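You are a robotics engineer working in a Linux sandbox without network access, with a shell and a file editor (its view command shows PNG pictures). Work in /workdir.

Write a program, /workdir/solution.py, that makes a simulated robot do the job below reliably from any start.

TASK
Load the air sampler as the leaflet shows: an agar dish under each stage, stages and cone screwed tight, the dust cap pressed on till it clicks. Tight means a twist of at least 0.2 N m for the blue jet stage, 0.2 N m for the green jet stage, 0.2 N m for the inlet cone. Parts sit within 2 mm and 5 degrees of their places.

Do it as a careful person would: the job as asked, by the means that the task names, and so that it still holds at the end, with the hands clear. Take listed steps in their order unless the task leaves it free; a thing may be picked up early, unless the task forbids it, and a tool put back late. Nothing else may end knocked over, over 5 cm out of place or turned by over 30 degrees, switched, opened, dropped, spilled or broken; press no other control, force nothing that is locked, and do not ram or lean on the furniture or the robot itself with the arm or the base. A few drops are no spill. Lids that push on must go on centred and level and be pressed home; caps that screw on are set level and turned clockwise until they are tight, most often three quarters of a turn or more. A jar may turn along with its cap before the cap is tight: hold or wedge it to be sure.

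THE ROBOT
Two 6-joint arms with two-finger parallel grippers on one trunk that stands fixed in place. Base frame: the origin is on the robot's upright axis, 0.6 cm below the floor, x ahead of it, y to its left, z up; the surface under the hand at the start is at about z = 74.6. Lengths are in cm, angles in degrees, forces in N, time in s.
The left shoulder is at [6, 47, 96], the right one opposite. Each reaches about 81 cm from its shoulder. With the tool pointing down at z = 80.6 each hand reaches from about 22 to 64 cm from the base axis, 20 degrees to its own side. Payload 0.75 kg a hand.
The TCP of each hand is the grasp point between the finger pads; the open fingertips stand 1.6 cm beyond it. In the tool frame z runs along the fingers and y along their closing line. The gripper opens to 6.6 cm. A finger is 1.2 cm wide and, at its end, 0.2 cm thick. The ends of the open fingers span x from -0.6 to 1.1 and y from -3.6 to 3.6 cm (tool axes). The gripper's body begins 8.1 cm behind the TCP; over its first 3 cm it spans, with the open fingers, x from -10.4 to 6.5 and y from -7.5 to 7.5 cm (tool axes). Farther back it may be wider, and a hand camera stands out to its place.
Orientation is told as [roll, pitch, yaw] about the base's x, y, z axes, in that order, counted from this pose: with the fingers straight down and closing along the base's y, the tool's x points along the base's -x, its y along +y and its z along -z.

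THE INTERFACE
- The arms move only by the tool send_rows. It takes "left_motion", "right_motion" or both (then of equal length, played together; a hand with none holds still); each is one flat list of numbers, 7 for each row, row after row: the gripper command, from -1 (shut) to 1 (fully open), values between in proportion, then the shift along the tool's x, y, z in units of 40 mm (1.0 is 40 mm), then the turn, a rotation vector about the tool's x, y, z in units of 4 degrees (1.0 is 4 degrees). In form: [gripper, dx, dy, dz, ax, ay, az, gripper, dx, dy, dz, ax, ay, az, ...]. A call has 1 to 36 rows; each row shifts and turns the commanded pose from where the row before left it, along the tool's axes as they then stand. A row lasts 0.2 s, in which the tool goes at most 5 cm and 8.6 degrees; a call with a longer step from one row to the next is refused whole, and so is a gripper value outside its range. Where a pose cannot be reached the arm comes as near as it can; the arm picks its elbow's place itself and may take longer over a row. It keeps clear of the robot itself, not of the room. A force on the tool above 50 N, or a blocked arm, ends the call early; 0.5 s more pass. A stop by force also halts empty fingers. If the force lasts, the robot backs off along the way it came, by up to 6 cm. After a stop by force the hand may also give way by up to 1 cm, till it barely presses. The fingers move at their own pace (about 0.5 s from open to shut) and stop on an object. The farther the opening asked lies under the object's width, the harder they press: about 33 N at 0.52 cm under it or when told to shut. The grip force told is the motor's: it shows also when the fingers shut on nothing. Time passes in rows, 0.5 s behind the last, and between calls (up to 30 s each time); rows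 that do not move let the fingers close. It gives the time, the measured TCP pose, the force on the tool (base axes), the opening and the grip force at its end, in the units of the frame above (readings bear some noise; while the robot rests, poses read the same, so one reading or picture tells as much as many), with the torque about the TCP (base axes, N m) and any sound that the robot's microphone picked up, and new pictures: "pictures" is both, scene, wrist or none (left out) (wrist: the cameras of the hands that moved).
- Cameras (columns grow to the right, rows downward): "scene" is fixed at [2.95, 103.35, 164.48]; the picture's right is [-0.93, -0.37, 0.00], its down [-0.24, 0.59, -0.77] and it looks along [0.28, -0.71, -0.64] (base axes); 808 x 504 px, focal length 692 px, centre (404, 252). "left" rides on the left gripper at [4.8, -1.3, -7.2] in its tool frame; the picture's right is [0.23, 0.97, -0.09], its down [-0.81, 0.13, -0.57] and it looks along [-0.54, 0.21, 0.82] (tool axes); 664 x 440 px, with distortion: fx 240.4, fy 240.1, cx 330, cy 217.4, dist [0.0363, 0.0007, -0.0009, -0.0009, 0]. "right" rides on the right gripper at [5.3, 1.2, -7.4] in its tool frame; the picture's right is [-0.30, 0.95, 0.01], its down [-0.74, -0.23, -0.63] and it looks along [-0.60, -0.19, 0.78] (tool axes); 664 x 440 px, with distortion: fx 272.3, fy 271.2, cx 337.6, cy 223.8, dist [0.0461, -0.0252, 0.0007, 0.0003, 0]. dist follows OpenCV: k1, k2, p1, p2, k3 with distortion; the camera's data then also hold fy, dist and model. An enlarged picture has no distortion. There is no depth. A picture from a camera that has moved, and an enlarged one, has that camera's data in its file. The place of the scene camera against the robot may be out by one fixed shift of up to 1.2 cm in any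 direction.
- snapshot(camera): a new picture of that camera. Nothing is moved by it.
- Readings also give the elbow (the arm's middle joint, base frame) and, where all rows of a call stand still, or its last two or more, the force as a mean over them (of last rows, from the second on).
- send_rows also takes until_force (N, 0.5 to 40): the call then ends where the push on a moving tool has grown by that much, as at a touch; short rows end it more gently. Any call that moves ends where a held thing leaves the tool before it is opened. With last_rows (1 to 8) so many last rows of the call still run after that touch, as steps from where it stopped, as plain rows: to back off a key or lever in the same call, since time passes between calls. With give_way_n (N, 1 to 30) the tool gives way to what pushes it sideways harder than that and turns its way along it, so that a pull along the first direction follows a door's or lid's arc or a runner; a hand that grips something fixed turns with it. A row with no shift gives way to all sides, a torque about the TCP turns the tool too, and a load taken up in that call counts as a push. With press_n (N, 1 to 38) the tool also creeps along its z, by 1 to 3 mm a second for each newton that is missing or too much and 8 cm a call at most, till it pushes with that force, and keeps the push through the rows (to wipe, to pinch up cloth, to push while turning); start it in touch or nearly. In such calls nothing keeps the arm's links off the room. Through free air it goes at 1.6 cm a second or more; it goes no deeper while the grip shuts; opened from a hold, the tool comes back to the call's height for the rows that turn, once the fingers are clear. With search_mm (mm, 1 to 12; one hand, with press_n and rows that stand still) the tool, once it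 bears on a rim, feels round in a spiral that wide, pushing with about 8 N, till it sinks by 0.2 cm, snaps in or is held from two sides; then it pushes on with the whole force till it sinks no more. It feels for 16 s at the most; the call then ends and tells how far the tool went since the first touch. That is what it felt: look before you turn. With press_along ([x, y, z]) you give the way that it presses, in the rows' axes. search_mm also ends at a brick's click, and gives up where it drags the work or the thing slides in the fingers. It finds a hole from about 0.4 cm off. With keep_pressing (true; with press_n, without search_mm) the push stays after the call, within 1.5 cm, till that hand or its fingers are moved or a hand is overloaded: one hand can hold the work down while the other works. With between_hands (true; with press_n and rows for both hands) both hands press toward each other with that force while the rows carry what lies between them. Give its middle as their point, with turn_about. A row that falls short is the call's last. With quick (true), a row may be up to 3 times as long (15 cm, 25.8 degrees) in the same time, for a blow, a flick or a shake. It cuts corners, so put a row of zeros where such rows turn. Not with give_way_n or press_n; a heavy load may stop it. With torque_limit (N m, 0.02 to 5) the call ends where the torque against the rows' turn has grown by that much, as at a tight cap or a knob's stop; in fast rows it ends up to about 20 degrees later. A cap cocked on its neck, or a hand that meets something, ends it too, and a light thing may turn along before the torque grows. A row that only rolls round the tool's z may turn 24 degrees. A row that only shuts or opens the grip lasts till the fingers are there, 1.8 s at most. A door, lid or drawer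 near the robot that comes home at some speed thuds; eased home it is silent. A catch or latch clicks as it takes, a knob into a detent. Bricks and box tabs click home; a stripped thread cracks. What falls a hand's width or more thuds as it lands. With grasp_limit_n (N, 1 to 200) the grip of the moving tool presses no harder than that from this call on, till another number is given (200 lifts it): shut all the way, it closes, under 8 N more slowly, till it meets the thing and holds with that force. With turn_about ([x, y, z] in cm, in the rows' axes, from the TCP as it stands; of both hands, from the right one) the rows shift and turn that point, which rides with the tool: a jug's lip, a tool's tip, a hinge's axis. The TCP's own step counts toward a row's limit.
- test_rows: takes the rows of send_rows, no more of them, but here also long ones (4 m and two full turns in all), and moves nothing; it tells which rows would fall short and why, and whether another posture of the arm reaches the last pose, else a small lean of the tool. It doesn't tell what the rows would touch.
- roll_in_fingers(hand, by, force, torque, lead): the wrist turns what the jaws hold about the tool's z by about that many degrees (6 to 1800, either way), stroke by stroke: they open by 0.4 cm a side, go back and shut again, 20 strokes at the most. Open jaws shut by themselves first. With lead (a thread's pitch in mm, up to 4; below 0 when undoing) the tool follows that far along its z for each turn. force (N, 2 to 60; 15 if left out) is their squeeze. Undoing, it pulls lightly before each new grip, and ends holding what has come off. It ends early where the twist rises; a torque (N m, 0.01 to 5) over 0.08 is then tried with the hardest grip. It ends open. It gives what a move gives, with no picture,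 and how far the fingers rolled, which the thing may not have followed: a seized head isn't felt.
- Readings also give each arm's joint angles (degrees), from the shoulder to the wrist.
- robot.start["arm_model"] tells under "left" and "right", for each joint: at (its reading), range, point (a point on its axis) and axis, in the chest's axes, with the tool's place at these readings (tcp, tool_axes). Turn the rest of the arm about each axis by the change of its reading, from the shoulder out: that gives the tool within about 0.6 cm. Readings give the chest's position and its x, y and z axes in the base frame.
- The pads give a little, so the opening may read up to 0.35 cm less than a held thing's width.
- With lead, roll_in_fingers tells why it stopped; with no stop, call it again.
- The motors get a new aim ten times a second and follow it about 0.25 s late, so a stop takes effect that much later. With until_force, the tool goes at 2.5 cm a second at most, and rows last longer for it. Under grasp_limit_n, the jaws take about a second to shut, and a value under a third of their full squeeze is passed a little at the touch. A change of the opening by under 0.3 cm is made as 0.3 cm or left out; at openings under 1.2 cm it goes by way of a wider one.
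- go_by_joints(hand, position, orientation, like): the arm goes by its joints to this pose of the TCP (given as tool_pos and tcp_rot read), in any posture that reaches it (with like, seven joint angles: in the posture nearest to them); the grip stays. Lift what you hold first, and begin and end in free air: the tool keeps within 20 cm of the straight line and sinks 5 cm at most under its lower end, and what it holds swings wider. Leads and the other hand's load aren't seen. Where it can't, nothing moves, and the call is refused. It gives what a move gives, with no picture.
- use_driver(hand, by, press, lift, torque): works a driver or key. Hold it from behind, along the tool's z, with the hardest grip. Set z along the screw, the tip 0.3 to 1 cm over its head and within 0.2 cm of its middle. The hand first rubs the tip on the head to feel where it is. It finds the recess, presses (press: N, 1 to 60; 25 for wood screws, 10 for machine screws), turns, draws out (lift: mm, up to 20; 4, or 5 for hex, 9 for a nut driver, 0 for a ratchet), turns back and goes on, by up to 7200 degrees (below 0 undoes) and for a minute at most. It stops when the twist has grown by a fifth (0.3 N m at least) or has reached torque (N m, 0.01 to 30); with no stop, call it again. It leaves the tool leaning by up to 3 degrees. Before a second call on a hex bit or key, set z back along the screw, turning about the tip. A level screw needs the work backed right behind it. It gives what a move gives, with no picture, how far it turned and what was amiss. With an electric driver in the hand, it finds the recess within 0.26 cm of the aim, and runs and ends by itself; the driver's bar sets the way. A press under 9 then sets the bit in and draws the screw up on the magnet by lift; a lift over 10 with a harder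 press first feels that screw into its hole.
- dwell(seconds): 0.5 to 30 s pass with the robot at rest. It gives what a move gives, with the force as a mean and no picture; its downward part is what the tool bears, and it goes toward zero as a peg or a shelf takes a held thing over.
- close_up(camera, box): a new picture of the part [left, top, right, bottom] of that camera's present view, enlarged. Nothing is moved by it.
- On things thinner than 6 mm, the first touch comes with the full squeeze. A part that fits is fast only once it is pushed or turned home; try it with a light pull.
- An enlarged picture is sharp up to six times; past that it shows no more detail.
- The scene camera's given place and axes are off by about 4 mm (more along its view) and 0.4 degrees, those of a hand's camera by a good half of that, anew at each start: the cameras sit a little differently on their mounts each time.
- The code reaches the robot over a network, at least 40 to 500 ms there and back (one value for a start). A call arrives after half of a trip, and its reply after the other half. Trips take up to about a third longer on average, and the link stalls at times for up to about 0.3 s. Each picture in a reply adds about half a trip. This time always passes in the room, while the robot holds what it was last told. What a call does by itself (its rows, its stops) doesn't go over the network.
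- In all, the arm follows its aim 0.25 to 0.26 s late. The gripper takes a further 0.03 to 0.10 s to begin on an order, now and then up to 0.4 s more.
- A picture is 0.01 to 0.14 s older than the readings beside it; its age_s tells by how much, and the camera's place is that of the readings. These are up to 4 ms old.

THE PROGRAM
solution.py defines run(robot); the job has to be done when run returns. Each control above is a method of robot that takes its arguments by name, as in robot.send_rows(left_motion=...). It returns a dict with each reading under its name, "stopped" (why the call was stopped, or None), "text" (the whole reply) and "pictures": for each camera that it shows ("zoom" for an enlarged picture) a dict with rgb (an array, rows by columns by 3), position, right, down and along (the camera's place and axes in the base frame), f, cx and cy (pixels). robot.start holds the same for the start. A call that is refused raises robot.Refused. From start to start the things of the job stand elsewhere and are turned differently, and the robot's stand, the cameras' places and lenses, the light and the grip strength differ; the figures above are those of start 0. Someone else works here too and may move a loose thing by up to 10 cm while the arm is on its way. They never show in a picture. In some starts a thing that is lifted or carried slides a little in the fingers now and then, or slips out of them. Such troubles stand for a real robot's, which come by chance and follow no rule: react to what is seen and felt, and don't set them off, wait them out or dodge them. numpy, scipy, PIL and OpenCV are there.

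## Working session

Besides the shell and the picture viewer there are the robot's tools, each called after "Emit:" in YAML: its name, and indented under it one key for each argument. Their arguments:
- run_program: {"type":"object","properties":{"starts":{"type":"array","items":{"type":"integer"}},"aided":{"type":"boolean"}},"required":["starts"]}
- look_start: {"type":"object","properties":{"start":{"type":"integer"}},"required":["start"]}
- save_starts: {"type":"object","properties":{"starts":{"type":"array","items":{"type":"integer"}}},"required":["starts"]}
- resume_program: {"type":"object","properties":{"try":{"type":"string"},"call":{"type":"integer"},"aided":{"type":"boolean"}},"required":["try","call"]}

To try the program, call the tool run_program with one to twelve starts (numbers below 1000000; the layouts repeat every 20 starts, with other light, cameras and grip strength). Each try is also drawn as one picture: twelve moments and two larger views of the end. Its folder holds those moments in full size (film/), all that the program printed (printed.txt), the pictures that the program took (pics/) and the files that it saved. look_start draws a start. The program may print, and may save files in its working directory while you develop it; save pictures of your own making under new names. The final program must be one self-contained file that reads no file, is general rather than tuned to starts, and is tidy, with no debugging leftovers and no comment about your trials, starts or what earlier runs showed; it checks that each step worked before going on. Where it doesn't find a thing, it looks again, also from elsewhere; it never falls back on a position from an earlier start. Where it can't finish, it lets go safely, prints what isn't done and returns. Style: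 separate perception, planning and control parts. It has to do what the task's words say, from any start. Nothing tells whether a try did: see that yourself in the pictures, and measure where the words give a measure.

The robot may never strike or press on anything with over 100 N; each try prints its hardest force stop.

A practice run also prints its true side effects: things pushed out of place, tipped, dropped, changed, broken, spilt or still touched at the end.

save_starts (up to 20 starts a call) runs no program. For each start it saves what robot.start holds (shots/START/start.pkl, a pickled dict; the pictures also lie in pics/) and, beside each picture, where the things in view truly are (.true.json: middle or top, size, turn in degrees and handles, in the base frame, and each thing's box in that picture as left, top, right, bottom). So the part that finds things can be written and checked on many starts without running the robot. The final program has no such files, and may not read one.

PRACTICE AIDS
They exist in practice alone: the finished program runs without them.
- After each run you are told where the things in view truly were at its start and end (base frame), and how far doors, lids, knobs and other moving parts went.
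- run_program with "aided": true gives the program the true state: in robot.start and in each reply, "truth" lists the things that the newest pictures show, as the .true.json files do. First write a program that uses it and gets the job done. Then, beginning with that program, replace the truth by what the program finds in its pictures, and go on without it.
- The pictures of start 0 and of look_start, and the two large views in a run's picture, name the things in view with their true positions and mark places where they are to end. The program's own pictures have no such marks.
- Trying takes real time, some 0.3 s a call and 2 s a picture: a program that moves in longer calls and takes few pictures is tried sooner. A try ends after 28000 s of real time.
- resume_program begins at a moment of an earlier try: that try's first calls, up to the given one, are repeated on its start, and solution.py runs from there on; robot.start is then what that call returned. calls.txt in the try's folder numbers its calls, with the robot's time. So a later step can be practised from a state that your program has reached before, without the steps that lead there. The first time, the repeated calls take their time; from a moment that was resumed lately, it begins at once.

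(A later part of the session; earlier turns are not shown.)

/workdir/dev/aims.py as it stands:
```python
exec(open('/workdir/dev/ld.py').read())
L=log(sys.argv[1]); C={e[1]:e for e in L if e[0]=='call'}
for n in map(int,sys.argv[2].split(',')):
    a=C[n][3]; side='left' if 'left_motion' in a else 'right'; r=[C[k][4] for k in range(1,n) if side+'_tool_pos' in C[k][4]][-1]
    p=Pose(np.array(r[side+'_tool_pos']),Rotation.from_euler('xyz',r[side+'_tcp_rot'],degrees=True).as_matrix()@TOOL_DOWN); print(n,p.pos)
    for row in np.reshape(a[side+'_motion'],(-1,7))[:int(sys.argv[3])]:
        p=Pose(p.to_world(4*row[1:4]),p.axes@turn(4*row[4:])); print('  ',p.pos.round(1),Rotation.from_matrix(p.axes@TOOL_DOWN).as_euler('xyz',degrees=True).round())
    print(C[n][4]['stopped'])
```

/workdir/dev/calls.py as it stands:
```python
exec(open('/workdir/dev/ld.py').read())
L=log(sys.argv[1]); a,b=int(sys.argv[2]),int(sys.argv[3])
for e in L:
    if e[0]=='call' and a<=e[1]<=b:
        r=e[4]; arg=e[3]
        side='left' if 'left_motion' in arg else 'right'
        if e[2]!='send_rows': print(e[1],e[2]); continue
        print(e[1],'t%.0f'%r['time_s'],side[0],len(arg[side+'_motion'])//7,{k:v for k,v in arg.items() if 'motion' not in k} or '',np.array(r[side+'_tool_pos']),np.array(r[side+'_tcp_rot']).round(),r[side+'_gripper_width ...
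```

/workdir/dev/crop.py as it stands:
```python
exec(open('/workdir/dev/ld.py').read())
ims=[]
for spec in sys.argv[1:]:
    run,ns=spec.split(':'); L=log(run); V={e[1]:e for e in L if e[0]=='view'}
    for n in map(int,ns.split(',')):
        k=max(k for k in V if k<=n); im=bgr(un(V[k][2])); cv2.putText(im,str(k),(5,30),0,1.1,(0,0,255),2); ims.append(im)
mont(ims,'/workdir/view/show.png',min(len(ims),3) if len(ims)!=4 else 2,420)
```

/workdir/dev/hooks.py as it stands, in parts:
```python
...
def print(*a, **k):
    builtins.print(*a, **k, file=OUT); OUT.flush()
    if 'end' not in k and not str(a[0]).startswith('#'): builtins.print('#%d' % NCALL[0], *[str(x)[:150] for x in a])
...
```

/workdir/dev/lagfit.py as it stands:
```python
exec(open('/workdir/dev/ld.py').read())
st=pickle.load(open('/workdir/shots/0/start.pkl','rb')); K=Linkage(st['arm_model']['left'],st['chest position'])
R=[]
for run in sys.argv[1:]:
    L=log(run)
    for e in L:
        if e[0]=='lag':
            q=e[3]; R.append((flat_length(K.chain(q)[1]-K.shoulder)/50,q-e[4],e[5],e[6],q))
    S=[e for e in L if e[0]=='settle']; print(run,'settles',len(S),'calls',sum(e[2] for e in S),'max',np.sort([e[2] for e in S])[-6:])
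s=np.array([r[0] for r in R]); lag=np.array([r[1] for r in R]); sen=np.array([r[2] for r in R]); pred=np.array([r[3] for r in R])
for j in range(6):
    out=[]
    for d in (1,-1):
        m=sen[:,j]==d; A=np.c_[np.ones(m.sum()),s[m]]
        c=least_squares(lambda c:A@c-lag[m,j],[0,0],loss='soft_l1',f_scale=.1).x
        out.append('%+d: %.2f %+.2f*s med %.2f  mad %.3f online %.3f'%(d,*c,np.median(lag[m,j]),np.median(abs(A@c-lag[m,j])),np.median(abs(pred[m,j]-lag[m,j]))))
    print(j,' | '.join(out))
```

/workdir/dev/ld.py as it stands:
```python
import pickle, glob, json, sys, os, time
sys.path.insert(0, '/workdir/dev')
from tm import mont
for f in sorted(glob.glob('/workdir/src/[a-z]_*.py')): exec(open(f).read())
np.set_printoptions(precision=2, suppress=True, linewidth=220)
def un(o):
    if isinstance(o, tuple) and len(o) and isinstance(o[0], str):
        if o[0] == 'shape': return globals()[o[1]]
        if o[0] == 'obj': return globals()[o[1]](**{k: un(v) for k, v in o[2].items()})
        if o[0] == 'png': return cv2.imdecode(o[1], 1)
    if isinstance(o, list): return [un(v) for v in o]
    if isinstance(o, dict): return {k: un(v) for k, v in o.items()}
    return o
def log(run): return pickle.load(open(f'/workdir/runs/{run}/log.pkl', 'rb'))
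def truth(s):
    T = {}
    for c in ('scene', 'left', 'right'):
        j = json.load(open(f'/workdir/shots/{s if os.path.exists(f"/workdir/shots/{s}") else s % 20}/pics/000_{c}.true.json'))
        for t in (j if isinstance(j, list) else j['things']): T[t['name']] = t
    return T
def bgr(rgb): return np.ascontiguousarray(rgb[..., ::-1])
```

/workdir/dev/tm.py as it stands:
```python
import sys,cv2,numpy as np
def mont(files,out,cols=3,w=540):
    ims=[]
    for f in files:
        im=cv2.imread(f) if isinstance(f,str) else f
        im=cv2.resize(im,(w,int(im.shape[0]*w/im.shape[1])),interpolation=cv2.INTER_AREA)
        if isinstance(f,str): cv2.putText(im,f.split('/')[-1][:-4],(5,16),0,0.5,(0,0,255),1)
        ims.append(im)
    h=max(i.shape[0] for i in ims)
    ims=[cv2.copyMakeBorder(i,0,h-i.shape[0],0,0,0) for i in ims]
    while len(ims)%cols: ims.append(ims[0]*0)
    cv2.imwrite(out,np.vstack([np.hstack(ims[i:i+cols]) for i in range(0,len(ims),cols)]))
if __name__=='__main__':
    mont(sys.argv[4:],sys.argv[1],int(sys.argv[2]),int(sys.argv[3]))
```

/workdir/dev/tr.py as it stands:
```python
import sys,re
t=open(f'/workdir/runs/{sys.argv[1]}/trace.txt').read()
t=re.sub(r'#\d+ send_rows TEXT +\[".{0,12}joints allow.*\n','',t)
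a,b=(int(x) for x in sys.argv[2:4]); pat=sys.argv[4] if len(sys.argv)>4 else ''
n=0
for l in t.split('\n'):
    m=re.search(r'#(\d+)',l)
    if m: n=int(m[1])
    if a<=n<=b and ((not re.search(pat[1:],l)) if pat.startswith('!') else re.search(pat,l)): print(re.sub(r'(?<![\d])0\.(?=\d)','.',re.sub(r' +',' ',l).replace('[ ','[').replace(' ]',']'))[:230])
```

```bash
cd /workdir && python3 - <<'E'
exec(open('/workdir/dev/ld.py').read())
L=log('029_start305'); p=None
for e in L:
    if e[0]=='lag' and 96<=e[1]<=156:
        q=e[3]; print(e[1],int(e[2]),'q',q[1:3].round(2),'sense',e[5][1:3].astype(int),'lag',(q-e[4])[1:3],'pred',e[6][1:3])
E
python3 dev/calls.py 029_start305 96 107 | cut -c1-120; python3 dev/lagfit.py $(cd runs; ls -d 029*) | cut -c1-130
```

```text
96 -1 q [68.02 31.4 ] sense [ 1 -1] lag [ 1.23 -0.72] pred [0.1  0.98]
97 -1 q [66.66 33.7 ] sense [-1  1] lag [2.86 0.91] pred [3.09 0.31]
98 -1 q [66.7  33.46] sense [ 1 -1] lag [0.32 1.17] pred [0.51 0.8 ]
99 -1 q [66.84 32.95] sense [ 1 -1] lag [0.35 0.78] pred [0.4  0.93]
100 -1 q [67.3  32.57] sense [1 1] lag [0.78 0.03] pred [0.37 0.56]
101 -1 q [67.   33.03] sense [-1  1] lag [3.12 0.31] pred [3.01 0.37]
102 -1 q [67.11 32.52] sense [-1  0] lag [ 3.29 -0.01] pred [3.07 0.56]
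103 -1 q [66.4  33.83] sense [-1  1] lag [2.72 1.08] pred [3.2  0.35]
105 -1 q [67.18 33.06] sense [ 1 -1] lag [0.48 0.87] pred [0.57 0.9 ]
106 -1 q [67.35 32.97] sense [1 0] lag [0.59 0.62] pred [0.51 0.75]
107 -1 q [67.34 32.71] sense [-1  1] lag [2.97 0.21] pred [2.91 0.6 ]
108 -1 q [67.43 32.13] sense [-1  1] lag [ 3.11 -0.5 ] pred [2.95 0.47]
109 -1 q [66.94 33.98] sense [-1  1] lag [2.71 1.06] pred [3.04 0.18]
110 -1 q [67.59 32.23] sense [ 1 -1] lag [ 0.85 -0.04] pred [0.53 0.82]
111 -1 q [67.25 33.5 ] sense [-1  1] lag [2.93 0.72] pred [2.94 0.32]
112 -1 q [67.12 32.44] sense [ 0 -1] lag [ 1.67 -0.05] pred [1.83 0.61]
113 -1 q [68.23 33.66] sense [1 1] lag [0.81 0.91] pred [0.72 0.35]
114 -1 q [67.9  33.36] sense [-1 -1] lag [2.72 0.74] pred [2.96 0.48]
115 -1 q [68.57 33.5 ] sense [ 1 -1] lag [1.13 0.97] pred [0.7  0.57]
116 -1 q [68.39 32.3 ] sense [-1 -1] lag [ 3.2  -0.09] pred [2.95 0.71]
117 -1 q [68.18 32.91] sense [-1  1] lag [3.14 0.34] pred [3.09 0.52]
121 -1 q [39.28 42.91] sense [1 0] lag [1.47 0.48] pred [0.98 0.36]
127 -1 q [35.74 48.45] sense [ 1 -1] lag [ 2.07 -0.52] pred [1.26 0.31]
135 -1 q [36.71 42.99] sense [0 0] lag [0.36 0.79] pred [2.47 0.14]
142 -1 q [24.9  95.53] sense [1 0] lag [1.63 0.21] pred [1.65 0.05]
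145 -1 q [57.52 43.45] sense [1 0] lag [0.7  0.28] pred [1.79 0.2 ]
147 -1 q [60.8  37.61] sense [ 1 -1] lag [0.11 1.55] pred [1.32 0.11]
148 -1 q [64.65 38.08] sense [ 1 -1] lag [0.39 0.83] pred [0.84 0.39]
150 -1 q [65.45 37.64] sense [ 1 -1] lag [0.56 0.39] pred [0.57 0.55]
151 -1 q [66.12 38.09] sense [1 1] lag [0.3  0.87] pred [0.57 0.5 ]
152 -1 q [66.49 37.56] sense [ 1 -1] lag [0.5  0.39] pred [0.4  0.56]
96 t205 l 6  [57.26  8.74 77.32] [ -4. -12. -35.] 6.59 0.0 [-24.  16.   2.] [-0.23 -0.23  0.05]  
97 t206 l 4  [57.2   8.76 77.59] [ -4. -13. -35.] 6.59 0.1 [ 26. -18.  -5.] [0.13 0.34 0.08]  
98 t208 l 4  [57.13  8.81 77.64] [ -4. -13. -35.] 6.59 0.1 [-22.  16.   2.] [-0.25 -0.23  0.06]  
99 t210 l 4  [57.14  8.74 77.77] [ -4. -13. -35.] 6.59 0.1 [-20.  13.   3.] [-0.12 -0.25  0.04]  
100 t211 l 4  [57.19  8.79 77.47] [ -4. -12. -35.] 6.59 0.0 [ 8. -6.  3.] [ 0.26  0.19 -0.01]  
101 t213 l 4  [57.12  8.82 77.54] [ -4. -12. -35.] 6.59 0.1 [ 16. -11.  -7.] [-0.11 -0.06  0.06]  
102 t215 l 4  [57.26  8.77 77.71] [ -4. -13. -35.] 6.59 0.1 [ 26. -18.  -6.] [ 0.21  0.28 -0.03]  
103 t216 l 4  [57.17  8.81 77.78] [ -4. -13. -35.] 6.59 0.1 [ 24. -16.  -6.] [ 0.19  0.21 -0.01]  
104 close_up
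105 t219 l 4  [57.23  8.81 77.36] [ -4. -13. -35.] 6.59 0.1 [-9.  6.  3.] [0.   0.1  0.03]  
106 t220 l 4  [57.26  8.83 77.23] [ -4. -13. -35.] 6.59 0.1 [-21.  14.   2.] [-0.13 -0.27  0.02]  
107 t222 l 4  [57.14  8.92 77.34] [ -4. -12. -35.] 6.59 0.0 [ 6. -5. -4.] [0.05 0.19 0.05]  
029_start300 settles 68 calls 70 max [2 3 3 3 4 5]
029_start301 settles 105 calls 150 max [4 5 5 5 5 6]
029_start302 settles 112 calls 164 max [ 4  4  4  5  5 11]
029_start303 settles 113 calls 123 max [4 4 4 4 5 5]
029_start304 settles 77 calls 113 max [3 4 5 5 6 6]
029_start305 settles 82 calls 134 max [6 6 6 6 8 8]
029_start306 settles 74 calls 91 max [3 3 4 4 6 7]
029_start307 settles 3 calls 2 max [0 1 1]
029_start308 settles 83 calls 135 max [4 5 6 7 7 8]
029_start309 settles 116 calls 156 max [ 5  5  5  5  6 10]
029_start310 settles 89 calls 106 max [4 4 5 5 5 6]
029_start311 settles 113 calls 164 max [5 5 6 6 6 7]
0 +1: 0.05 -0.17*s med -0.12  mad 0.059 online 0.055 | -1: 0.03 +0.07*s med 0.10  mad 0.063 online 0.061
1 +1: -0.01 +0.42*s med 0.42  mad 0.158 online 0.150 | -1: 0.11 +2.55*s med 2.80  mad 0.212 online 0.176
2 +1: -0.33 +0.37*s med 0.04  mad 0.256 online 0.235 | -1: -0.15 +0.81*s med 0.67  mad 0.227 online 0.225
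3 +1: 0.15 -0.28*s med -0.14  mad 0.115 online 0.114 | -1: 0.09 -0.04*s med 0.06  mad 0.123 online 0.113
4 +1: -0.09 +0.03*s med -0.05  mad 0.203 online 0.202 | -1: 0.02 +0.14*s med 0.16  mad 0.180 online 0.180
5 +1: -0.11 +0.10*s med -0.02  mad 0.189 online 0.189 | -1: -0.11 +0.26*s med 0.15  mad 0.166 online 0.168
```

```bash
cd /workdir && python3 dev/aims.py 029_start305 152,153 3; python3 dev/calls.py 029_start305 153 178 | grep -v -E "close_up|go_by" | cut -c1-130; python3 dev/tr.py 029_start305 150 210 '!Shape' | cut -c1-120 | head -32; python3 dev/crop.py 029_start305:149,160,171 029_start308:344,353,356
```

```text
152 [58.44  8.06 76.43]
   [58.5  8.1 76.8] [ -4. -19. -33.]
   [58.4  8.1 76.3] [ -5. -18. -31.]
   [58.4  8.1 76.3] [ -4. -18. -33.]
None
153 [58.45  8.09 76.3 ]
   [58.9  8.  77.7] [ -4. -20. -33.]
   [58.9  8.  77.7] [ -4. -20. -33.]
   [58.9  8.  77.7] [ -4. -20. -33.]
None
153 t307 l 8 {'grasp_limit_n': 9} [58.76  7.83 77.28] [ -4. -19. -34.] 3.1 0.0 [ 9. -6.  1.] [ 0.2   0.22 -0.02]  
154 t309 l 4 {'grasp_limit_n': 200} [58.97  7.67 78.03] [ -4. -20. -34.] 4.39 0.2 [-6.  4.  1.] [ 0.    0.03 -0.01]  
155 t311 l 7  [58.79  7.75 79.41] [ -4. -19. -34.] 4.39 0.0 [-2.  1. -7.] [-0.14 -0.25  0.02]  
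157 t316 l 15  [51.97 13.46 99.75] [ -4. -10. -34.] 6.59 0.1 [ 19. -14.   5.] [0.09 0.02 0.01]  
164 t329 l 17  [43.65 14.66 86.35] [ -3. -20. -38.] 6.59 0.1 [11. -8. -1.] [0.18 0.3  0.03]  
167 t336 l 17  [57.67  8.85 80.95] [ -4. -19. -34.] 6.59 0.0 [-21.  15.   2.] [-0.19 -0.27  0.03]  
169 t338 l 5  [58.4   8.44 79.73] [ -4. -18. -34.] 6.59 0.1 [-19.  12.   2.] [-0.07 -0.15  0.03]  
170 t341 l 7  [58.63  8.35 77.61] [ -4. -18. -34.] 6.59 0.1 [-12.   9.   4.] [0.08 0.28 0.01]  
172 t343 l 4  [58.62  8.3  77.27] [ -4. -19. -34.] 6.59 0.2 [-12.   8.   3.] [-0.01  0.04  0.03]  
173 t345 l 7  [58.46  8.37 76.04] [ -4. -18. -34.] 6.59 0.0 [ 9. -7.  1.] [0.19 0.28 0.02]  
174 t347 l 4  [58.61  8.29 76.34] [ -4. -19. -34.] 6.59 0.0 [ 9. -6.  2.] [0.13 0.32 0.04]  
175 t349 l 8 {'grasp_limit_n': 9} [58.76  8.15 76.76] [ -4. -19. -34.] 4.97 6.4 [ 17. -12.   0.] [ 0.3   0.24 -0.02]  
176 t352 l 8  [58.69  8.18 78.63] [ -4. -18. -34.] 4.97 5.7 [-1.  1. -7.] [-0.18 -0.27 -0.01]  
178 t360 l 32  [44.69 14.5  86.39] [ -3. -20. -37.] 4.97 6.1 [ 7. -4.  2.] [ 0.17  0.32 -0.01]  
#162 MOUNT red agar dish left 18 -35.87 6.91
#168 look DISH .91 [.24 -.17 .31] [.7 -.2] 
#171 look DISH .90 [.02 -.03 -.05] [-.1 .2] 
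#177 look DISH .89 [.09 -.13 .01] [-0. .2] 
#179 look DISH .85 [.02 -.01 -.01] [-.1 .1] 
#180 direct [.02 -.08 -.07]
#185 above foot-ref [-.02 -.02 .23] tilt [.14 -0.] F [3. -1. 4.] T [.17 .3 .05] w 4.97 5.9
#187 look DISH .78 [-.03 .01 .02] [.6 -.4] 
#187 lower foot-ref [-.07 .01 -.05] tilt [.68 -.17] F [2. -2. 4.] T [.18 .14 0.] w 4.97 6.3
#189 look DISH .76 [-.45 .33 .12] [-8.4 7.7] 
#189 lower foot-ref [-.41 .3 -.09] tilt [-7.66 7.34] F [-2. 2. 4.] T [.02 .06 .05] w 4.97 5.8
CAUGHT
#192 look DISH .79 [.51 -.38 -.21] [1.9 -2.5] 
#193 direct [-.15 -.15 .1]
#195 above foot-ref [.24 -.23 .33] tilt [.03 .23] F [10. -8. -4.] T [.04 .06 -.02] w 4.97 5.7
#197 look DISH .79 [-0. 0. 0.] [.1 -0.] 
#197 lower foot-ref [.22 -.29 .01] tilt [-.01 .41] F [2. -2. 5.] T [.23 .21 -.04] w 4.97 5.9
#199 look DISH .80 [-0. -0. 0.] [-.1 -.1] 
#199 lower foot-ref [.28 -.34 -.04] tilt [-.14 .46] F [1. -2. 7.] T [.1 .48 .09] w 4.97 5.7
#204 look DISH .85 [.12 -.51 .22] [-1. 4.2] 
#204 inspect [.13 -.56 .22] [-.95 4.24]
RESEAT
#206 look DISH .87 [.03 .03 -.01] [-0. .1] 
```

View /workdir/view/show.png

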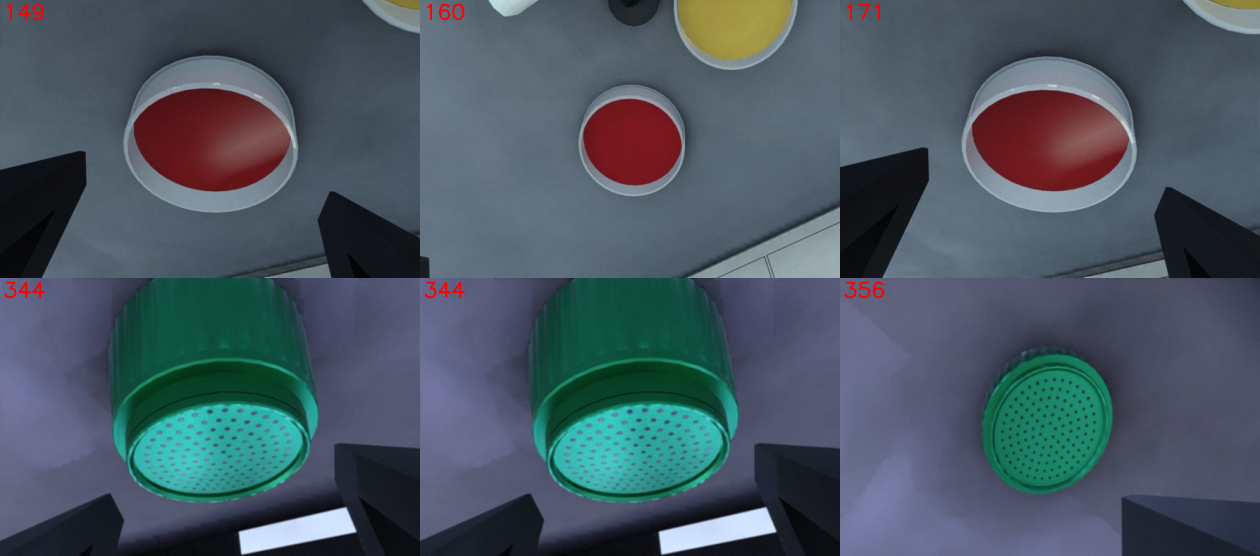

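```bash
cd /workdir && ls && wc -l src/*.py && cat src/e_control.py
```

```text
dev
pics
runs
shots
solution.py
src
start0
view
   416 src/a_geometry.py
   238 src/b_fit.py
   219 src/c_find.py
   412 src/d_plan.py
   223 src/e_control.py
   582 src/f_job.py
  2090 total
# ======================================================================================
# Control: the link to the robot, and arms that make up for their joints' friction
# ======================================================================================

class Mishap(Exception):
    """A step went wrong; another attempt may mend it."""


class Slip(Mishap):
    """What the fingers held has left them."""


def require(value, complaint):
    if not value:
        raise Mishap(complaint)
    return value


class Link:
    """Passes calls to the robot and keeps its newest readings."""

    def __init__(self, robot):
        self.robot = robot
        self.readings = dict(robot.start)
        self.snaps = 0

    def call(self, name, **arguments):
        try:
            reply = getattr(self.robot, name)(**arguments)
        except self.robot.Refused as refusal:
            raise Mishap(f"the robot refused a call: {refusal}") from refusal
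        self.readings.update(reply)
        self.snaps += bool(re.search("heard:.*(snap|click)", reply["text"]))
        return reply


class Friction:
    """How far each joint stays behind its aim, moving up or down; learnt as the arm moves."""
    LEARNING_RATE = np.array([0.3, 0.6, 0.35, 0.15, 0.25, 0.15])

    def __init__(self, linkage):
        self.linkage = linkage
        self.learnt = np.zeros((2, 6))

    def bounds(self, q):
        stretch = flat_length(self.linkage.chain(q)[1] - self.linkage.shoulder) / 50
        rising = [-0.14, -0.15 + 0.55 * stretch, -0.45 + 0.45 * stretch, -0.1, -0.08, -0.1]
        falling = [0.14, 0.4 + 2.15 * stretch, 0.15 + 0.6 * stretch, 0.1, 0.2, 0.2]
        return np.array([rising, falling]) + self.learnt

    def lag(self, q, senses):
        """Joint angles less their aims; a sense of zero leaves a joint in the middle of its play."""
        rising, falling = self.bounds(q)
        return (rising + falling) / 2 + senses * (rising - falling) / 2

    def learn(self, q, aim, senses):
        miss = np.clip(q - aim - self.lag(q, senses), -0.8, 0.8) * self.LEARNING_RATE
        self.learnt[0] += miss * np.select([senses > 0, senses < 0], [1, 0.5])
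        self.learnt[1] += miss * np.select([senses < 0, senses > 0], [1, 0.5])


class Arm:
    """One arm with its gripper and its camera."""
    ROW_SHIFT, ROW_TURN, ROWS_PER_CALL = 4.0, 4.0, 36
    LEAST_MOVE = np.array([0.035, 0.04, 0.07, 0.08, 0.08, 0.3])
    SOFTNESS = np.array([0.2, 0.28, 0.15, 0.3, 0.3, 0])       # degrees for each N m
    NUDGE = np.array([0, 0, 0, 0, 0, 2.5])      # a small roll makes the motors take up a tiny change of aim

    def __init__(self, link, side):
        start = link.robot.start
        self.link, self.side = link, side
        self.motors = Linkage(start["arm_model"][side], start["chest position"])     # as read and commanded
        self.linkage = Linkage(start["arm_model"][side], start["chest position"])    # as set right by the camera
        self.friction = Friction(self.motors)
        self.aim = self.read_pose
        self.asked_opening = FULL_OPENING
        self.load = None            # the body in the fingers, in the tool's frame
        self.mounted_camera = Camera.of(start["pictures"][side]).in_tool(self.read_pose)

    def reading(self, name):
        return np.array(self.link.readings[f"{self.side}_{name}"], float)

    @property
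    def read_pose(self):
        rotation = Rotation.from_euler("xyz", self.reading("tcp_rot"), degrees=True).as_matrix()
        return Pose(self.reading("tool_pos"), rotation @ TOOL_DOWN)

    @property
    def joints(self):
        return self.motors.joints(self.read_pose)

    @property
    def pose(self):
        return self.linkage.pose(self.joints)

    @property
    def opening(self):
        return float(self.reading("gripper_width"))

    @property
    def twist(self):
        """The torque against a clockwise turn, from the wrist's roll, which has the least friction of all joints."""
        return -self.reading("ft_torque") @ self.read_pose.axes[:, 2]

    @property
    def fingers(self):
        return Fingers(self.pose, self.opening)

    @property
    def camera(self):
        return self.mounted_camera.in_world(self.pose)

    def bearing_of(self, point):
        return bearing(point - self.linkage.shoulder)

    def view(self, box=None):
        """An enlarged part of the camera's picture, or the whole of it."""
        box = box or [0, 0, *self.camera.size.tolist()]
        picture = self.link.call("close_up", camera=self.side, box=box)["pictures"]["zoom"]
        return View(picture["rgb"], replace(Camera.of(picture), eye=self.camera.eye, axes=self.camera.axes))

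    def calibrate_camera(self):
        """Finds where the camera sits against the fingertips; tells whether that worked."""
        pose = self.pose
        shift, quality = fit_fingers(self.view(self.camera.box_round(pose.to_world(PINCH), 4.2)), self.fingers)
        if quality > 0.8:
            self.mounted_camera = replace(self.mounted_camera, eye=self.mounted_camera.eye - shift @ pose.axes)
        return quality > 0.8

    def correct(self, bodies=(), rotation=np.eye(3), step=np.zeros(3)):
        """Turns the hand's assumed pose about the wrist and shifts it, and with it bodies that were seen from it."""
        seen = [body.in_tool(self.pose) for body in bodies]
        self.linkage = self.linkage.corrected(self.joints, rotation, step)
        return [body.in_world(self.pose) for body in seen]

    def level_by(self, upright):
        """Corrects the hand's pose by a body seen just now that stands upright; returns that body."""
        return self.correct([upright], turn_onto(upright.axis, Z))[0]

    def triangulate(self, looks):
        """Corrects the hand's pose by two looks at an upright body, between which only the waist has turned.

        Each look is the joint angles and the body in the tool's frame. Returns the body at the
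        size and distance that the parallax gives.
        """
        for _ in range(4):
            poses = [self.linkage.pose(q) for q, _ in looks]
            first, second = (body.in_world(pose) for (_, body), pose in zip(looks, poses))
            eyes = np.array([pose.to_world(self.mounted_camera.eye) for pose in poses])
            travelled = eyes[1] - eyes[0]
            apparent = travelled + first.top - second.top
            self.correct(rotation=frame(unit(travelled), Z).T @ frame(unit(apparent), first.axis + second.axis))
        ratio = np.linalg.norm(travelled) / np.linalg.norm(apparent)
        return Body(second.shape, eyes[1] + ratio * (second.foot - eyes[1]), Z, ratio * second.scale)

    def send(self, aims, **options):
        """Plays a row for each aim, or more rows where a step is too long."""
        steps = []
        for start, aim in zip([self.aim, *aims], aims):
            count = 1 + int(max(np.linalg.norm(aim.pos - start.pos) / 4.8,
                                np.linalg.norm(turn_vector(start.axes.T @ aim.axes)) / 8.2))
            steps += [start.toward(aim, (k + 1) / count) for k in range(count)]
        while steps:
            batch, steps = steps[:self.ROWS_PER_CALL], steps[self.ROWS_PER_CALL:]
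            rows = [[2 * self.asked_opening / FULL_OPENING - 1, *(start.to_tool(step.pos) / self.ROW_SHIFT),
                     *(turn_vector(start.axes.T @ step.axes) / self.ROW_TURN)]
                    for start, step in zip([self.aim, *batch], batch)]
            reply = self.link.call("send_rows", **{f"{self.side}_motion": np.ravel(rows).tolist()}, **options)
            self.aim = self.read_pose if reply["stopped"] else batch[-1]
            if "out of reach" in reply["text"]:
                self.renew_aim()
                raise Mishap("the hand fell short of its goal")
            if reply["stopped"]:
                raise (Slip if "left the tool" in reply["stopped"] else Mishap)(reply["stopped"])

    def renew_aim(self):
        """Gives the motors a known aim where the hand is: rows only tell steps, whose errors add up."""
        self.aim = self.resting_aim(self.joints)
        angles = Rotation.from_matrix(self.aim.axes @ TOOL_DOWN).as_euler("xyz", degrees=True)
        with contextlib.suppress(Mishap):
            self.link.call("go_by_joints", hand=self.side, position=self.aim.pos.tolist(),
                           orientation=angles.tolist(), like=self.reading("joint angles").tolist())

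    def follow(self, path, free=True, nudge=False, **options):
        """Moves through a list of joint angles, with each aim set ahead by its joint's lag."""
        path = paced([self.joints, *path])
        steps = np.diff(path, axis=0)
        senses = np.sign(steps) * (np.abs(steps).sum(0) > self.LEAST_MOVE)
        aims = [q - self.friction.lag(q, sense) for q, sense in zip(path, [0.7 * senses[0], *senses])]
        last = aims.pop()
        aims += [last + nudge * self.NUDGE, last, last]
        self.send([self.motors.pose(aim) for aim in aims], **options)
        if free:
            held_up = self.pose.pos[2] - self.linkage.pose(path[-1]).pos[2]
            require(held_up < 0.7 or self.reading("wrist_force")[2] < 10, "something is in the hand's way")
            self.friction.learn(self.joints, last, senses[-1])

    def glide(self, goal, pace=1.0, **options):
        """Moves the tool along a straight line, `pace` cm in a row."""
        self.follow(straight_path(self.linkage, self.pose, within_reach(self.linkage, goal), pace), **options)

    def settle(self, goal, sideways=0.06, upward=0.1, tries=8):
        """Moves to a pose and corrects until the readings agree with it."""
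        for attempt in range(tries):
            pose = self.pose
            miss = goal.to_world(PINCH) - pose.to_world(PINCH)
            askew = np.linalg.norm(turn_vector(goal.axes @ pose.axes.T))
            if max(flat_length(miss) / sideways, abs(miss[2]) / upward, askew) < 1 + attempt / tries:
                return
            self.glide(goal, 0.6, nudge=True)

    def resting_aim(self, q, force=np.zeros(3)):
        """The aim that keeps the joints in the middle of their play while the fingertips exert a force."""
        return self.motors.pose(q - self.friction.lag(q, 0) + self.SOFTNESS * self.motors.torques(q, force))

    def set_fingers(self, opening, force=FULL_GRIP, rows=4):
        self.asked_opening = min(opening, FULL_OPENING)
        self.send([self.resting_aim(self.joints)] * rows, grasp_limit_n=force)

    def let_go(self, opening):
        self.set_fingers(opening)
        self.load = None
        self.glide(self.pose.shifted(2 * Z), 0.6, free=False)
```

```bash
cd /workdir && cat src/d_plan.py
```

```text
# ======================================================================================
# Planning: what is known of the bench, and poses and paths that keep clear of it
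# ======================================================================================

@dataclass(eq=False)
class Thing:
    """A loose round thing on the bench."""
    body: Body
    tint: complex
    fallen: bool = False    # it may lie anyhow, and some way off


class Bench:
    """What the cameras have shown so far."""

    def __init__(self, scene_camera):
        self.table, self.scale = 74.6, 1.0      # nominal until they are measured
        self.middle = scene_camera.on_level(scene_camera.centre, self.table)    # of the place of work
        self.heading = bearing(self.middle)     # from its front to its back
        self.things = []
        self.places = []                        # wherever a thing has been seen to stand
        self.stack = []                         # the socket and the parts that are home on it, from the bottom up
        self.newcomer = None                    # the part on top of them that is not yet known to be home
        self.shaken = False                     # whether something may have fallen on the top of the stack
        self.sampler = self.leaflet = None

    def spot(self, ahead, left):
        """A point of the bench top, by its steps from the middle of the place of work."""
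        return np.r_[self.middle[:2], self.table] + turn(self.heading * Z) @ [ahead, left, 0]

    @property
    def base(self):
        """The body that the next part goes onto."""
        return [body for body in self.stack if body.shape is not DISH][-1]

    @property
    def shortfall(self):
        """The step from the newcomer's seat to where it is."""
        return self.newcomer.foot - self.base.seat_for(self.newcomer.shape).foot

    @property
    def tower(self):
        """The upper part of the stack as one body."""
        return self.base.joined_with(self.stack[-4:])

    def accept_newcomer(self):
        self.stack, self.newcomer = [*self.stack, self.base.seat_for(self.newcomer.shape)], None
        self.shaken = False

    def doubt_top(self):
        self.stack, self.newcomer = self.stack[:-1], self.stack[-1]

    def enter(self, sightings):
        """Enters the things of one picture; of older entries, only the other parts are kept."""
        seen = []
        for body, tint in sightings:
            same = [thing for thing in self.things
                    if thing.body.shape is body.shape and abs(thing.tint - tint) < 0.3 * abs(tint)]
            seen.append(Thing(body, max([tint, *(thing.tint for thing in same)], key=abs)))     # glare pales a colour
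            self.things = [thing for thing in self.things
                           if thing not in same and flat_length(thing.body.foot - body.foot) > 4]
            self.places.append(body.foot)
        self.things += seen
        parts = self.named(list(PARTS)).values()
        self.things = [thing for thing in self.things if thing in seen or thing in parts]
        return seen

    def free_spots(self):
        """Spots with room for a part, amid the places where things have stood."""
        steps = (np.array([self.base.foot, *self.places]) - self.middle) @ turn(self.heading * Z)
        ranges = [np.arange(low, high + 1, 3) for low, high in zip(steps.min(0)[:2], steps.max(0)[:2])]
        spots = np.array([self.spot(*step) for step in grid(*ranges)])
        return spots[(self.distance(spots + Z) > 5.5) & (trunk_distance(spots) > 11)]

    def named(self, names):
        found = assign(names, [(thing.body.shape, thing.tint) for thing in self.things])
        return {name: self.things[index] for name, index in found.items()}

    def without(self, thing):
        bench = copy.copy(self)
        bench.things = [other for other in self.things if other is not thing]
        return bench

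    def when_due(self, name, names):
        """The bench as it will be when one part of this sequence is due, without that part."""
        bench = self
        for other, thing in self.named(names).items():
            bench = bench.without(thing)
            if other == name:
                break
            bench.stack = [*bench.stack, bench.base.seat_for(thing.body.shape)]
        return bench

    def on_stack(self, body):
        return flat_length(body.middle - self.base.foot) < self.base.radius + body.radius

    def could_be_loose(self, body):
        """Whether a body is a part that stands on the bench or on the housing."""
        return body.shape is not SOCKET and -3 < body.foot[2] - self.table < 9 and not self.on_stack(body)

    def distance(self, points):
        """How far each point is from everything but the bench top."""
        obstacles = [thing.body for thing in self.things] + self.stack + [self.newcomer, self.sampler, self.leaflet]
        return np.min([trunk_distance(points)] + [o.distance(points) for o in obstacles if o], axis=0)


@dataclass(frozen=True)
class Grasp:
    """A hand's attitude to a part: as if that stood upright, and the rotation vector by which both lean."""
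    arm: object
    heading: float
    tilt: float
    lean: tuple = (0, 0, 0)
    cost: float = 0.0

    @property
    def from_top(self):
        return abs(self.tilt) < 90

    def grip(self, body):
        return body.shape.top_grip if self.from_top else body.shape.foot_grip

    def opening_for(self, body):
        return min(self.grip(body).width * body.scale + 1.3, FULL_OPENING)

    def holds(self, body):
        width = self.grip(body).width * body.scale
        return max(width - 0.45, 0.05) < self.arm.opening < width + 0.45

    def at(self, point):
        return pinch_pose(point, self.heading, self.tilt).turned(turn(self.lean), point)

    def over(self, body, gap):
        """The pose with a gap between the fingertips and the end of the body that they take."""
        pose = self.at(body.top + gap * body.axis if self.from_top else body.foot - gap * body.axis)
        return pose.shifted(self.grip(body).offset * body.scale * pose.axes[:, 1])

    def on(self, body):
        """The pose that grips a body. Steeply tilted fingertips go less far in from its end, and past its axis."""
        steepness = max(55 - abs(abs(self.tilt) - 90), 0)
        pose = self.over(body, steepness / 150 - self.grip(body).depth * body.scale)
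        return pose.shifted(max(steepness - 15, 0) / 75 * pose.axes[:, 2])

    def carrying(self, place):
        """The pose, near to this grasp's, that holds the arm's load in a place."""
        pose, load = self.on(place), self.arm.load
        pose = pose.turned(turn_onto(load.in_world(pose).axis, place.axis), place.foot)
        return pose.shifted(place.foot - load.in_world(pose).foot)


@functools.cache
def hand_hull(opening):
    """Points on the fingers and on the gripper's body, in the tool's frame."""
    f = Fingers
    fingers = [(x, side * (opening / 2 + out), PINCH[2] - rise)
               for rise in np.arange(0, 9.5, 1.0) for side in (1, -1)
               for x in (f.TIP_BACK + f.BACK_SLOPE * rise, f.TIP_FRONT + f.FRONT_SLOPE * rise)
               for out in (f.INNER_SLOPE * rise, f.TIP_THICKNESS + f.OUTER_SLOPE * rise)]
    rail = itertools.product((-4, 0, 4), np.linspace(-7.5, 7.5, 7), (-8.1, -11.1))
    camera = itertools.product((4, 6.5), (-3, 0, 3), (-7, -11.1))
    bracket = [(x, y, z) for x, z in ((-7, -8.1), (-10.4, -8.1), (-14, -11.1), (-14, -14)) for y in (-3.5, 0, 3.5)]
    motor = itertools.product((-5, 0, 5), (-4, 0, 4), (-14, -17, -20))
    return np.array([*fingers, *rail, *camera, *bracket, *motor])


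TILTS = (12, 18, 24, 28, 32, 36, 40, 44, 48)


def room_for(bench, linkage, pose, load=None, opening=FULL_OPENING):
    """The least gap between an arm with its load and the things on the bench, or its gripper's body and the top."""
    elbow, wrist, _ = linkage.chain(linkage.joints(pose))
    hull = hand_hull(opening)
    gaps = [bench.distance(pose.to_world(hull)), bench.distance(np.linspace(elbow, wrist, 8)) - 4,
            pose.to_world(hull[hull[:, 2] < -4])[:, 2] - bench.table]
    if load:
        load = load.in_world(pose)
        gaps.append(bench.distance(load.foot + disc(load.radius) @ frame(load.axis, X)[:2]))
    return np.concatenate(gaps).min()


def strain(linkage, pose):
    """How awkward a pose is for an arm; infinite if it is out of reach or near a singular posture."""
    q, spare = linkage.joints(pose), linkage.spare_reach(pose)
    leeway = min((q - linkage.limits[:, 0]).min(), (linkage.limits[:, 1] - q).min())
    if spare < 1.2 or leeway < 0.8 or q[4] < 14 or abs(q[3]) > 110:
        return np.inf
    return 3 / spare + (3 / leeway) ** 2 + (25 / q[4]) ** 2 + (q[3] / 70) ** 2 + (q[5] / 150) ** 2


def within_reach(linkage, pose):
    return pose.shifted(unit(linkage.to_wrist(pose)) * min(linkage.spare_reach(pose) - 1.1, 0))


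def straight_path(linkage, start, goal, pace):
    turned = np.linalg.norm(turn_vector(goal.axes @ start.axes.T))
    count = 1 + int(max(np.linalg.norm(goal.pos - start.pos), turned / 3) / pace)
    return [linkage.joints(start.toward(goal, (k + 1) / count)) for k in range(count)]


def paced(path):
    """A path with more rows where the arm is stretched: there, brisk joints read as a great force on the tool."""
    rows = [path[0]]
    for here, there in zip(path, path[1:]):
        most = np.interp(min(here[2], there[2]), [36, 58], [0.55, 3.5]) * np.array([1, 2])     # shoulder, elbow
        rows.extend(np.linspace(here, there, 2 + int((np.abs(there - here)[1:3] / most).max()))[1:])
    return np.array(rows)


def arc_path(linkage, start, centre, first, last):
    """Joint angles that carry a pose round an upright axis, from one clockwise angle to another."""
    angles = np.linspace(first, last, 2 + int(abs(last - first) / 7))[1:]
    return [linkage.joints(start.turned(turn(-angle * Z), centre)) for angle in angles]


def route(bench, arm, goal):
    """Joint angles that lead up, over and down to a pose. A load is kept low, so that it can't fall far."""
    def clear(pose):
        return room_for(bench, linkage, pose, arm.load) > 2

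    def at_level(pose, level):
        return within_reach(linkage, pose.shifted((level - pose.pos[2]) * Z))

    linkage, start = arm.linkage, arm.pose
    lowest = max(min(start.pos[2], goal.pos[2]), bench.table + 3.5 + (arm.load.shape.height if arm.load else 2))
    levels = np.arange(lowest, max(lowest, bench.table + 34) + 1)
    for level in levels:
        first, last = (linkage.joints(at_level(pose, max(level, pose.pos[2]))) for pose in (start, goal))
        count = 2 + int((np.abs(last - first) / [3, 3, 5, 6, 6, 7]).max() * (2 if arm.load else 1))
        over = [linkage.pose(q) for q in np.linspace(first, last, count)]
        if all(clear(pose) and pose.pos[2] > lowest - 1 for pose in over):
            break
    if arm.load:
        needed = [next((z for z in levels if z >= pose.pos[2] or clear(at_level(pose, z))), level) for pose in over]
        over = [at_level(pose, max(needed[max(k - 1, 0):k + 2])) for k, pose in enumerate(over)]
    poses = [start, *over, goal]
    return [q for here, there in zip(poses, poses[1:]) for q in straight_path(linkage, here, there, 3)]


def park_pose(arm):
    heading = 20 * np.sign(arm.linkage.shoulder[1])
    return pinch_pose(arm.linkage.shoulder + turn(heading * Z) @ [29, 0, 6], heading, 0)


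def vantage(bench, arm, point, distance, swing=0):
    """A pose in which the camera sees a point from as steeply above as it can, clear of the fingers."""
    sight = arm.mounted_camera.eye + distance * turn(-15 * Y) @ Z
    for rise, tilt in itertools.product((0, 5, 10), range(0, 50, 5)):
        axes = pinch_pose(point, arm.bearing_of(point) + swing, tilt).axes
        pose = Pose(point - axes @ sight + rise * Z, axes)
        if strain(arm.linkage, pose) < 3 and room_for(bench, arm.linkage, pose) > 3:
            return pose
    return None


def side_views(bench, arm, body):
    """Up to four poses that give the camera a free sight of a body from different sides, aslant on one of its ends."""
    options, chosen = [], []
    for heading, swing in itertools.product(range(0, 360, 45), (0, 50, -50)):
        pose = vantage(bench, arm, body.middle + turn(heading * Z) @ [9, 0, 0], 24, swing)
        if pose:
            camera = arm.mounted_camera.in_world(pose)
            sight = np.linspace(camera.eye, body.middle, 60)
            hidden = Fingers(pose, FULL_OPENING).contains(sight, 1.3) | bench.sampler.contains(sight)
            if camera.shows(body.middle, 55) and not hidden.any():
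                options.append((unit(camera.eye - body.middle), pose))
    for side, pose in sorted(options, key=lambda option: abs(abs(option[0] @ body.axis) - 0.85)):
        if all(angle_between(side, other) > 18 for other, _ in chosen):
            chosen.append((side, pose))
    return [pose for _, pose in chosen[:4]]


def reading_pose(arm, leaflet):
    """A pose in which the camera sees the leaflet between the fingers."""
    eye = leaflet.foot + turn(leaflet.heading * Z) @ [-46, 0, 35]
    squint = bearing(arm.mounted_camera.in_world(pinch_pose(eye, 0, 12)).axes[2])
    axes = pinch_pose(eye, leaflet.heading - squint, 12).axes
    return Pose(eye - axes @ arm.mounted_camera.eye, axes)


def viewing_pose(bench, grasp, body, gap):
    """A hand over a body, drawn back until its camera sees the body's side, and raised until it has room."""
    arm, over = grasp.arm, grasp.over(body, gap)
    away = frame(body.axis, over.to_world(arm.mounted_camera.eye * [1, 0, 1]) - body.middle)[0]
    for back in np.arange(0, 9, 0.5):
        poses = [over.shifted(back * away + rise * Z) for rise in range(8)]
        pose = next((pose for pose in poses if room_for(bench, arm.linkage, pose) > 1.7), poses[-1])
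        camera = arm.mounted_camera.in_world(pose)
        if camera.shows(body.middle, 60) and 33 < angle_between(camera.eye - body.middle, body.axis) < 147:
            break
    return pose


def pressing_pose(grasp, point):
    """The pose that has the lower edge of the fingertips at a point."""
    pose = grasp.at(point)
    return pose.shifted((PINCH[0] - Fingers.TIP_FRONT) * pose.axes[:, 0])


def flanks(arm, pose, point):
    """The poses to which the waist alone takes a hand, a hand's width to either side of a point."""
    swing = np.degrees(10 / flat_length(point - arm.linkage.shoulder))
    return [pose.turned(turn(side * swing * Z), arm.linkage.shoulder) for side in (1, -1)]


def cheapest(options):
    return min((option for option in options if option and option.cost < np.inf), key=lambda o: o.cost, default=None)


def rated(bench, grasp, body, least_room=0.6):
    """A grasp with the cost of using it on a body, or None if it can't be used."""
    linkage, pose = grasp.arm.linkage, grasp.on(body)
    if abs(pose.axes[2, 1]) > 0.2 or pose.axes[2, 2] > -0.3:
        return None
    cost = max(strain(linkage, pose), strain(linkage, pose.shifted(5 * Z)), strain(linkage, grasp.over(body, 2)))
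    room = room_for(bench, linkage, pose, opening=grasp.opening_for(body)) if cost < np.inf else -1
    cost += ((angle_between(pose.axes[:, 2], -Z) - 24) / 12) ** 2 + 25 * np.exp(-1.8 * room)
    return replace(grasp, cost=cost) if room > least_room else None


def grasp_at_tilt(bench, arm, body, tilt, least_room=0.6):
    """The best heading for a hand that takes a body with this tilt against its axis."""
    lean = turn_vector(turn_onto(Z, body.axis))
    return cheapest(rated(bench, Grasp(arm, arm.bearing_of(body.foot) + swing, tilt, lean), body, least_room)
                    for swing in range(-180, 180, 10))


def mounting_cost(bench, arm, shape, tilt):
    seat = bench.base.seat_for(shape)
    grasp = Grasp(arm, arm.bearing_of(seat.foot), tilt)
    return strain(arm.linkage, grasp.on(seat).shifted(turn(grasp.heading * Z) @ [1, 0, 4]))


def mounting_grasp(bench, arms, body):
    """The best grasp by which one arm can both take a body and put it on the stack."""
    if body.lean > 1 or bench.on_stack(body):
        return None
    options = []
    for arm, tilt in itertools.product(arms, TILTS):
        extra = mounting_cost(bench, arm, body.shape, tilt)
        grasp = grasp_at_tilt(bench, arm, body, tilt) if extra < np.inf and tilt <= 40 else None
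        options.append(grasp and replace(grasp, cost=grasp.cost + extra))
    return cheapest(options)


@dataclass(frozen=True)
class Relay:
    """A way to set a body down where it can be taken for mounting, or at least nearer to upright."""
    take: Grasp
    put: Grasp
    place: Body
    cost: float


def relay_to(bench, take, body, spot):
    """The relay that takes a body by this grasp and sets it on a spot as near to upright as the hand can."""
    def option(heading, lean):
        rotation = turn(heading * Z) @ Y * lean * np.sign(take.tilt)
        place = body.pointed(turn(rotation) @ Z).resting_on(spot)
        put = rated(bench, replace(take, heading=heading, lean=rotation), place)
        averted = max(place.axis[:2] @ unit(spot[:2]), 0)       # a top that faces away is hard to take next
        return put and Relay(take, put, place, take.cost + put.cost + lean / 3 + 10 * averted)

    leans = (0,) if np.linalg.norm(take.lean) < 45 else (0, 15, 30) if take.from_top else (72, 80, 88)
    return cheapest(option(heading, lean) for heading in range(0, 360, 15) for lean in leans)


def plan_set_down(bench, grasp):
    """The way to be rid of a load, on a free spot nearby."""
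    load, spots = grasp.arm.load.in_world(grasp.arm.pose), bench.free_spots()
    drawback = flat_length(spots - load.foot) / 6 - np.minimum(bench.distance(spots + Z), 9)
    return cheapest(relay_to(bench, grasp, load, spot) for spot in spots[np.argsort(drawback)][:15])


def plan_relay(bench, later, arms, body):
    """Plans a relay on the bench as it is now, for mounting on the bench as it will be later."""
    tilts = np.arange(0, 79 if body.shape is CONE else 61, 6)
    if body.lean > 1:
        tilts = np.r_[tilts, -tilts, 180 - tilts, tilts - 180]
    takes = [grasp_at_tilt(bench, arm, body, tilt, -0.6) for arm, tilt in itertools.product(arms, tilts)]
    takes, spots, options = list(filter(None, takes)), bench.free_spots(), []
    drawback = flat_length(spots - body.foot) / 40 + flat_length(spots) / 6 - np.minimum(bench.distance(spots + Z), 9)
    for spot in spots[np.argsort(drawback)][:40]:
        onward = mounting_grasp(later, arms, Body(body.shape, spot, Z, body.scale))
        relay = onward and cheapest(relay_to(bench, take, body, spot) for take in takes)
        if relay:
            options.append(replace(relay, cost=relay.cost + onward.cost))
        if len(options) == 6:
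            break
    return cheapest(options)


@dataclass(frozen=True)
class Stroke:
    """A grasp on a part of the stack, and how far the hand can turn clockwise from it."""
    grasp: Grasp
    sweep: float
    cost: float


def plan_stroke(bench, arms):
    """The way to turn the newcomer with the most upright hand and the fewest new grips."""
    body, bench, options = bench.newcomer, copy.copy(bench), []
    bench.newcomer, bench.stack = None, []
    for arm, tilt, sweep in itertools.product(arms, (0, 6, *TILTS), (60, 90, 120, 150, 200)):
        headings = arm.bearing_of(body.foot) + np.linspace(0.5, -0.5, 7) * sweep
        poses = [Grasp(arm, heading, tilt).on(body).shifted(rise * Z) for heading in headings for rise in (0, 2)]
        cost = max(strain(arm.linkage, pose) for pose in poses) + tilt / 6 + 300 / sweep
        if cost < np.inf and min(room_for(bench, arm.linkage, pose) for pose in poses) > 1:
            options.append(Stroke(Grasp(arm, headings[0], tilt), sweep, cost))
    return cheapest(options)
```

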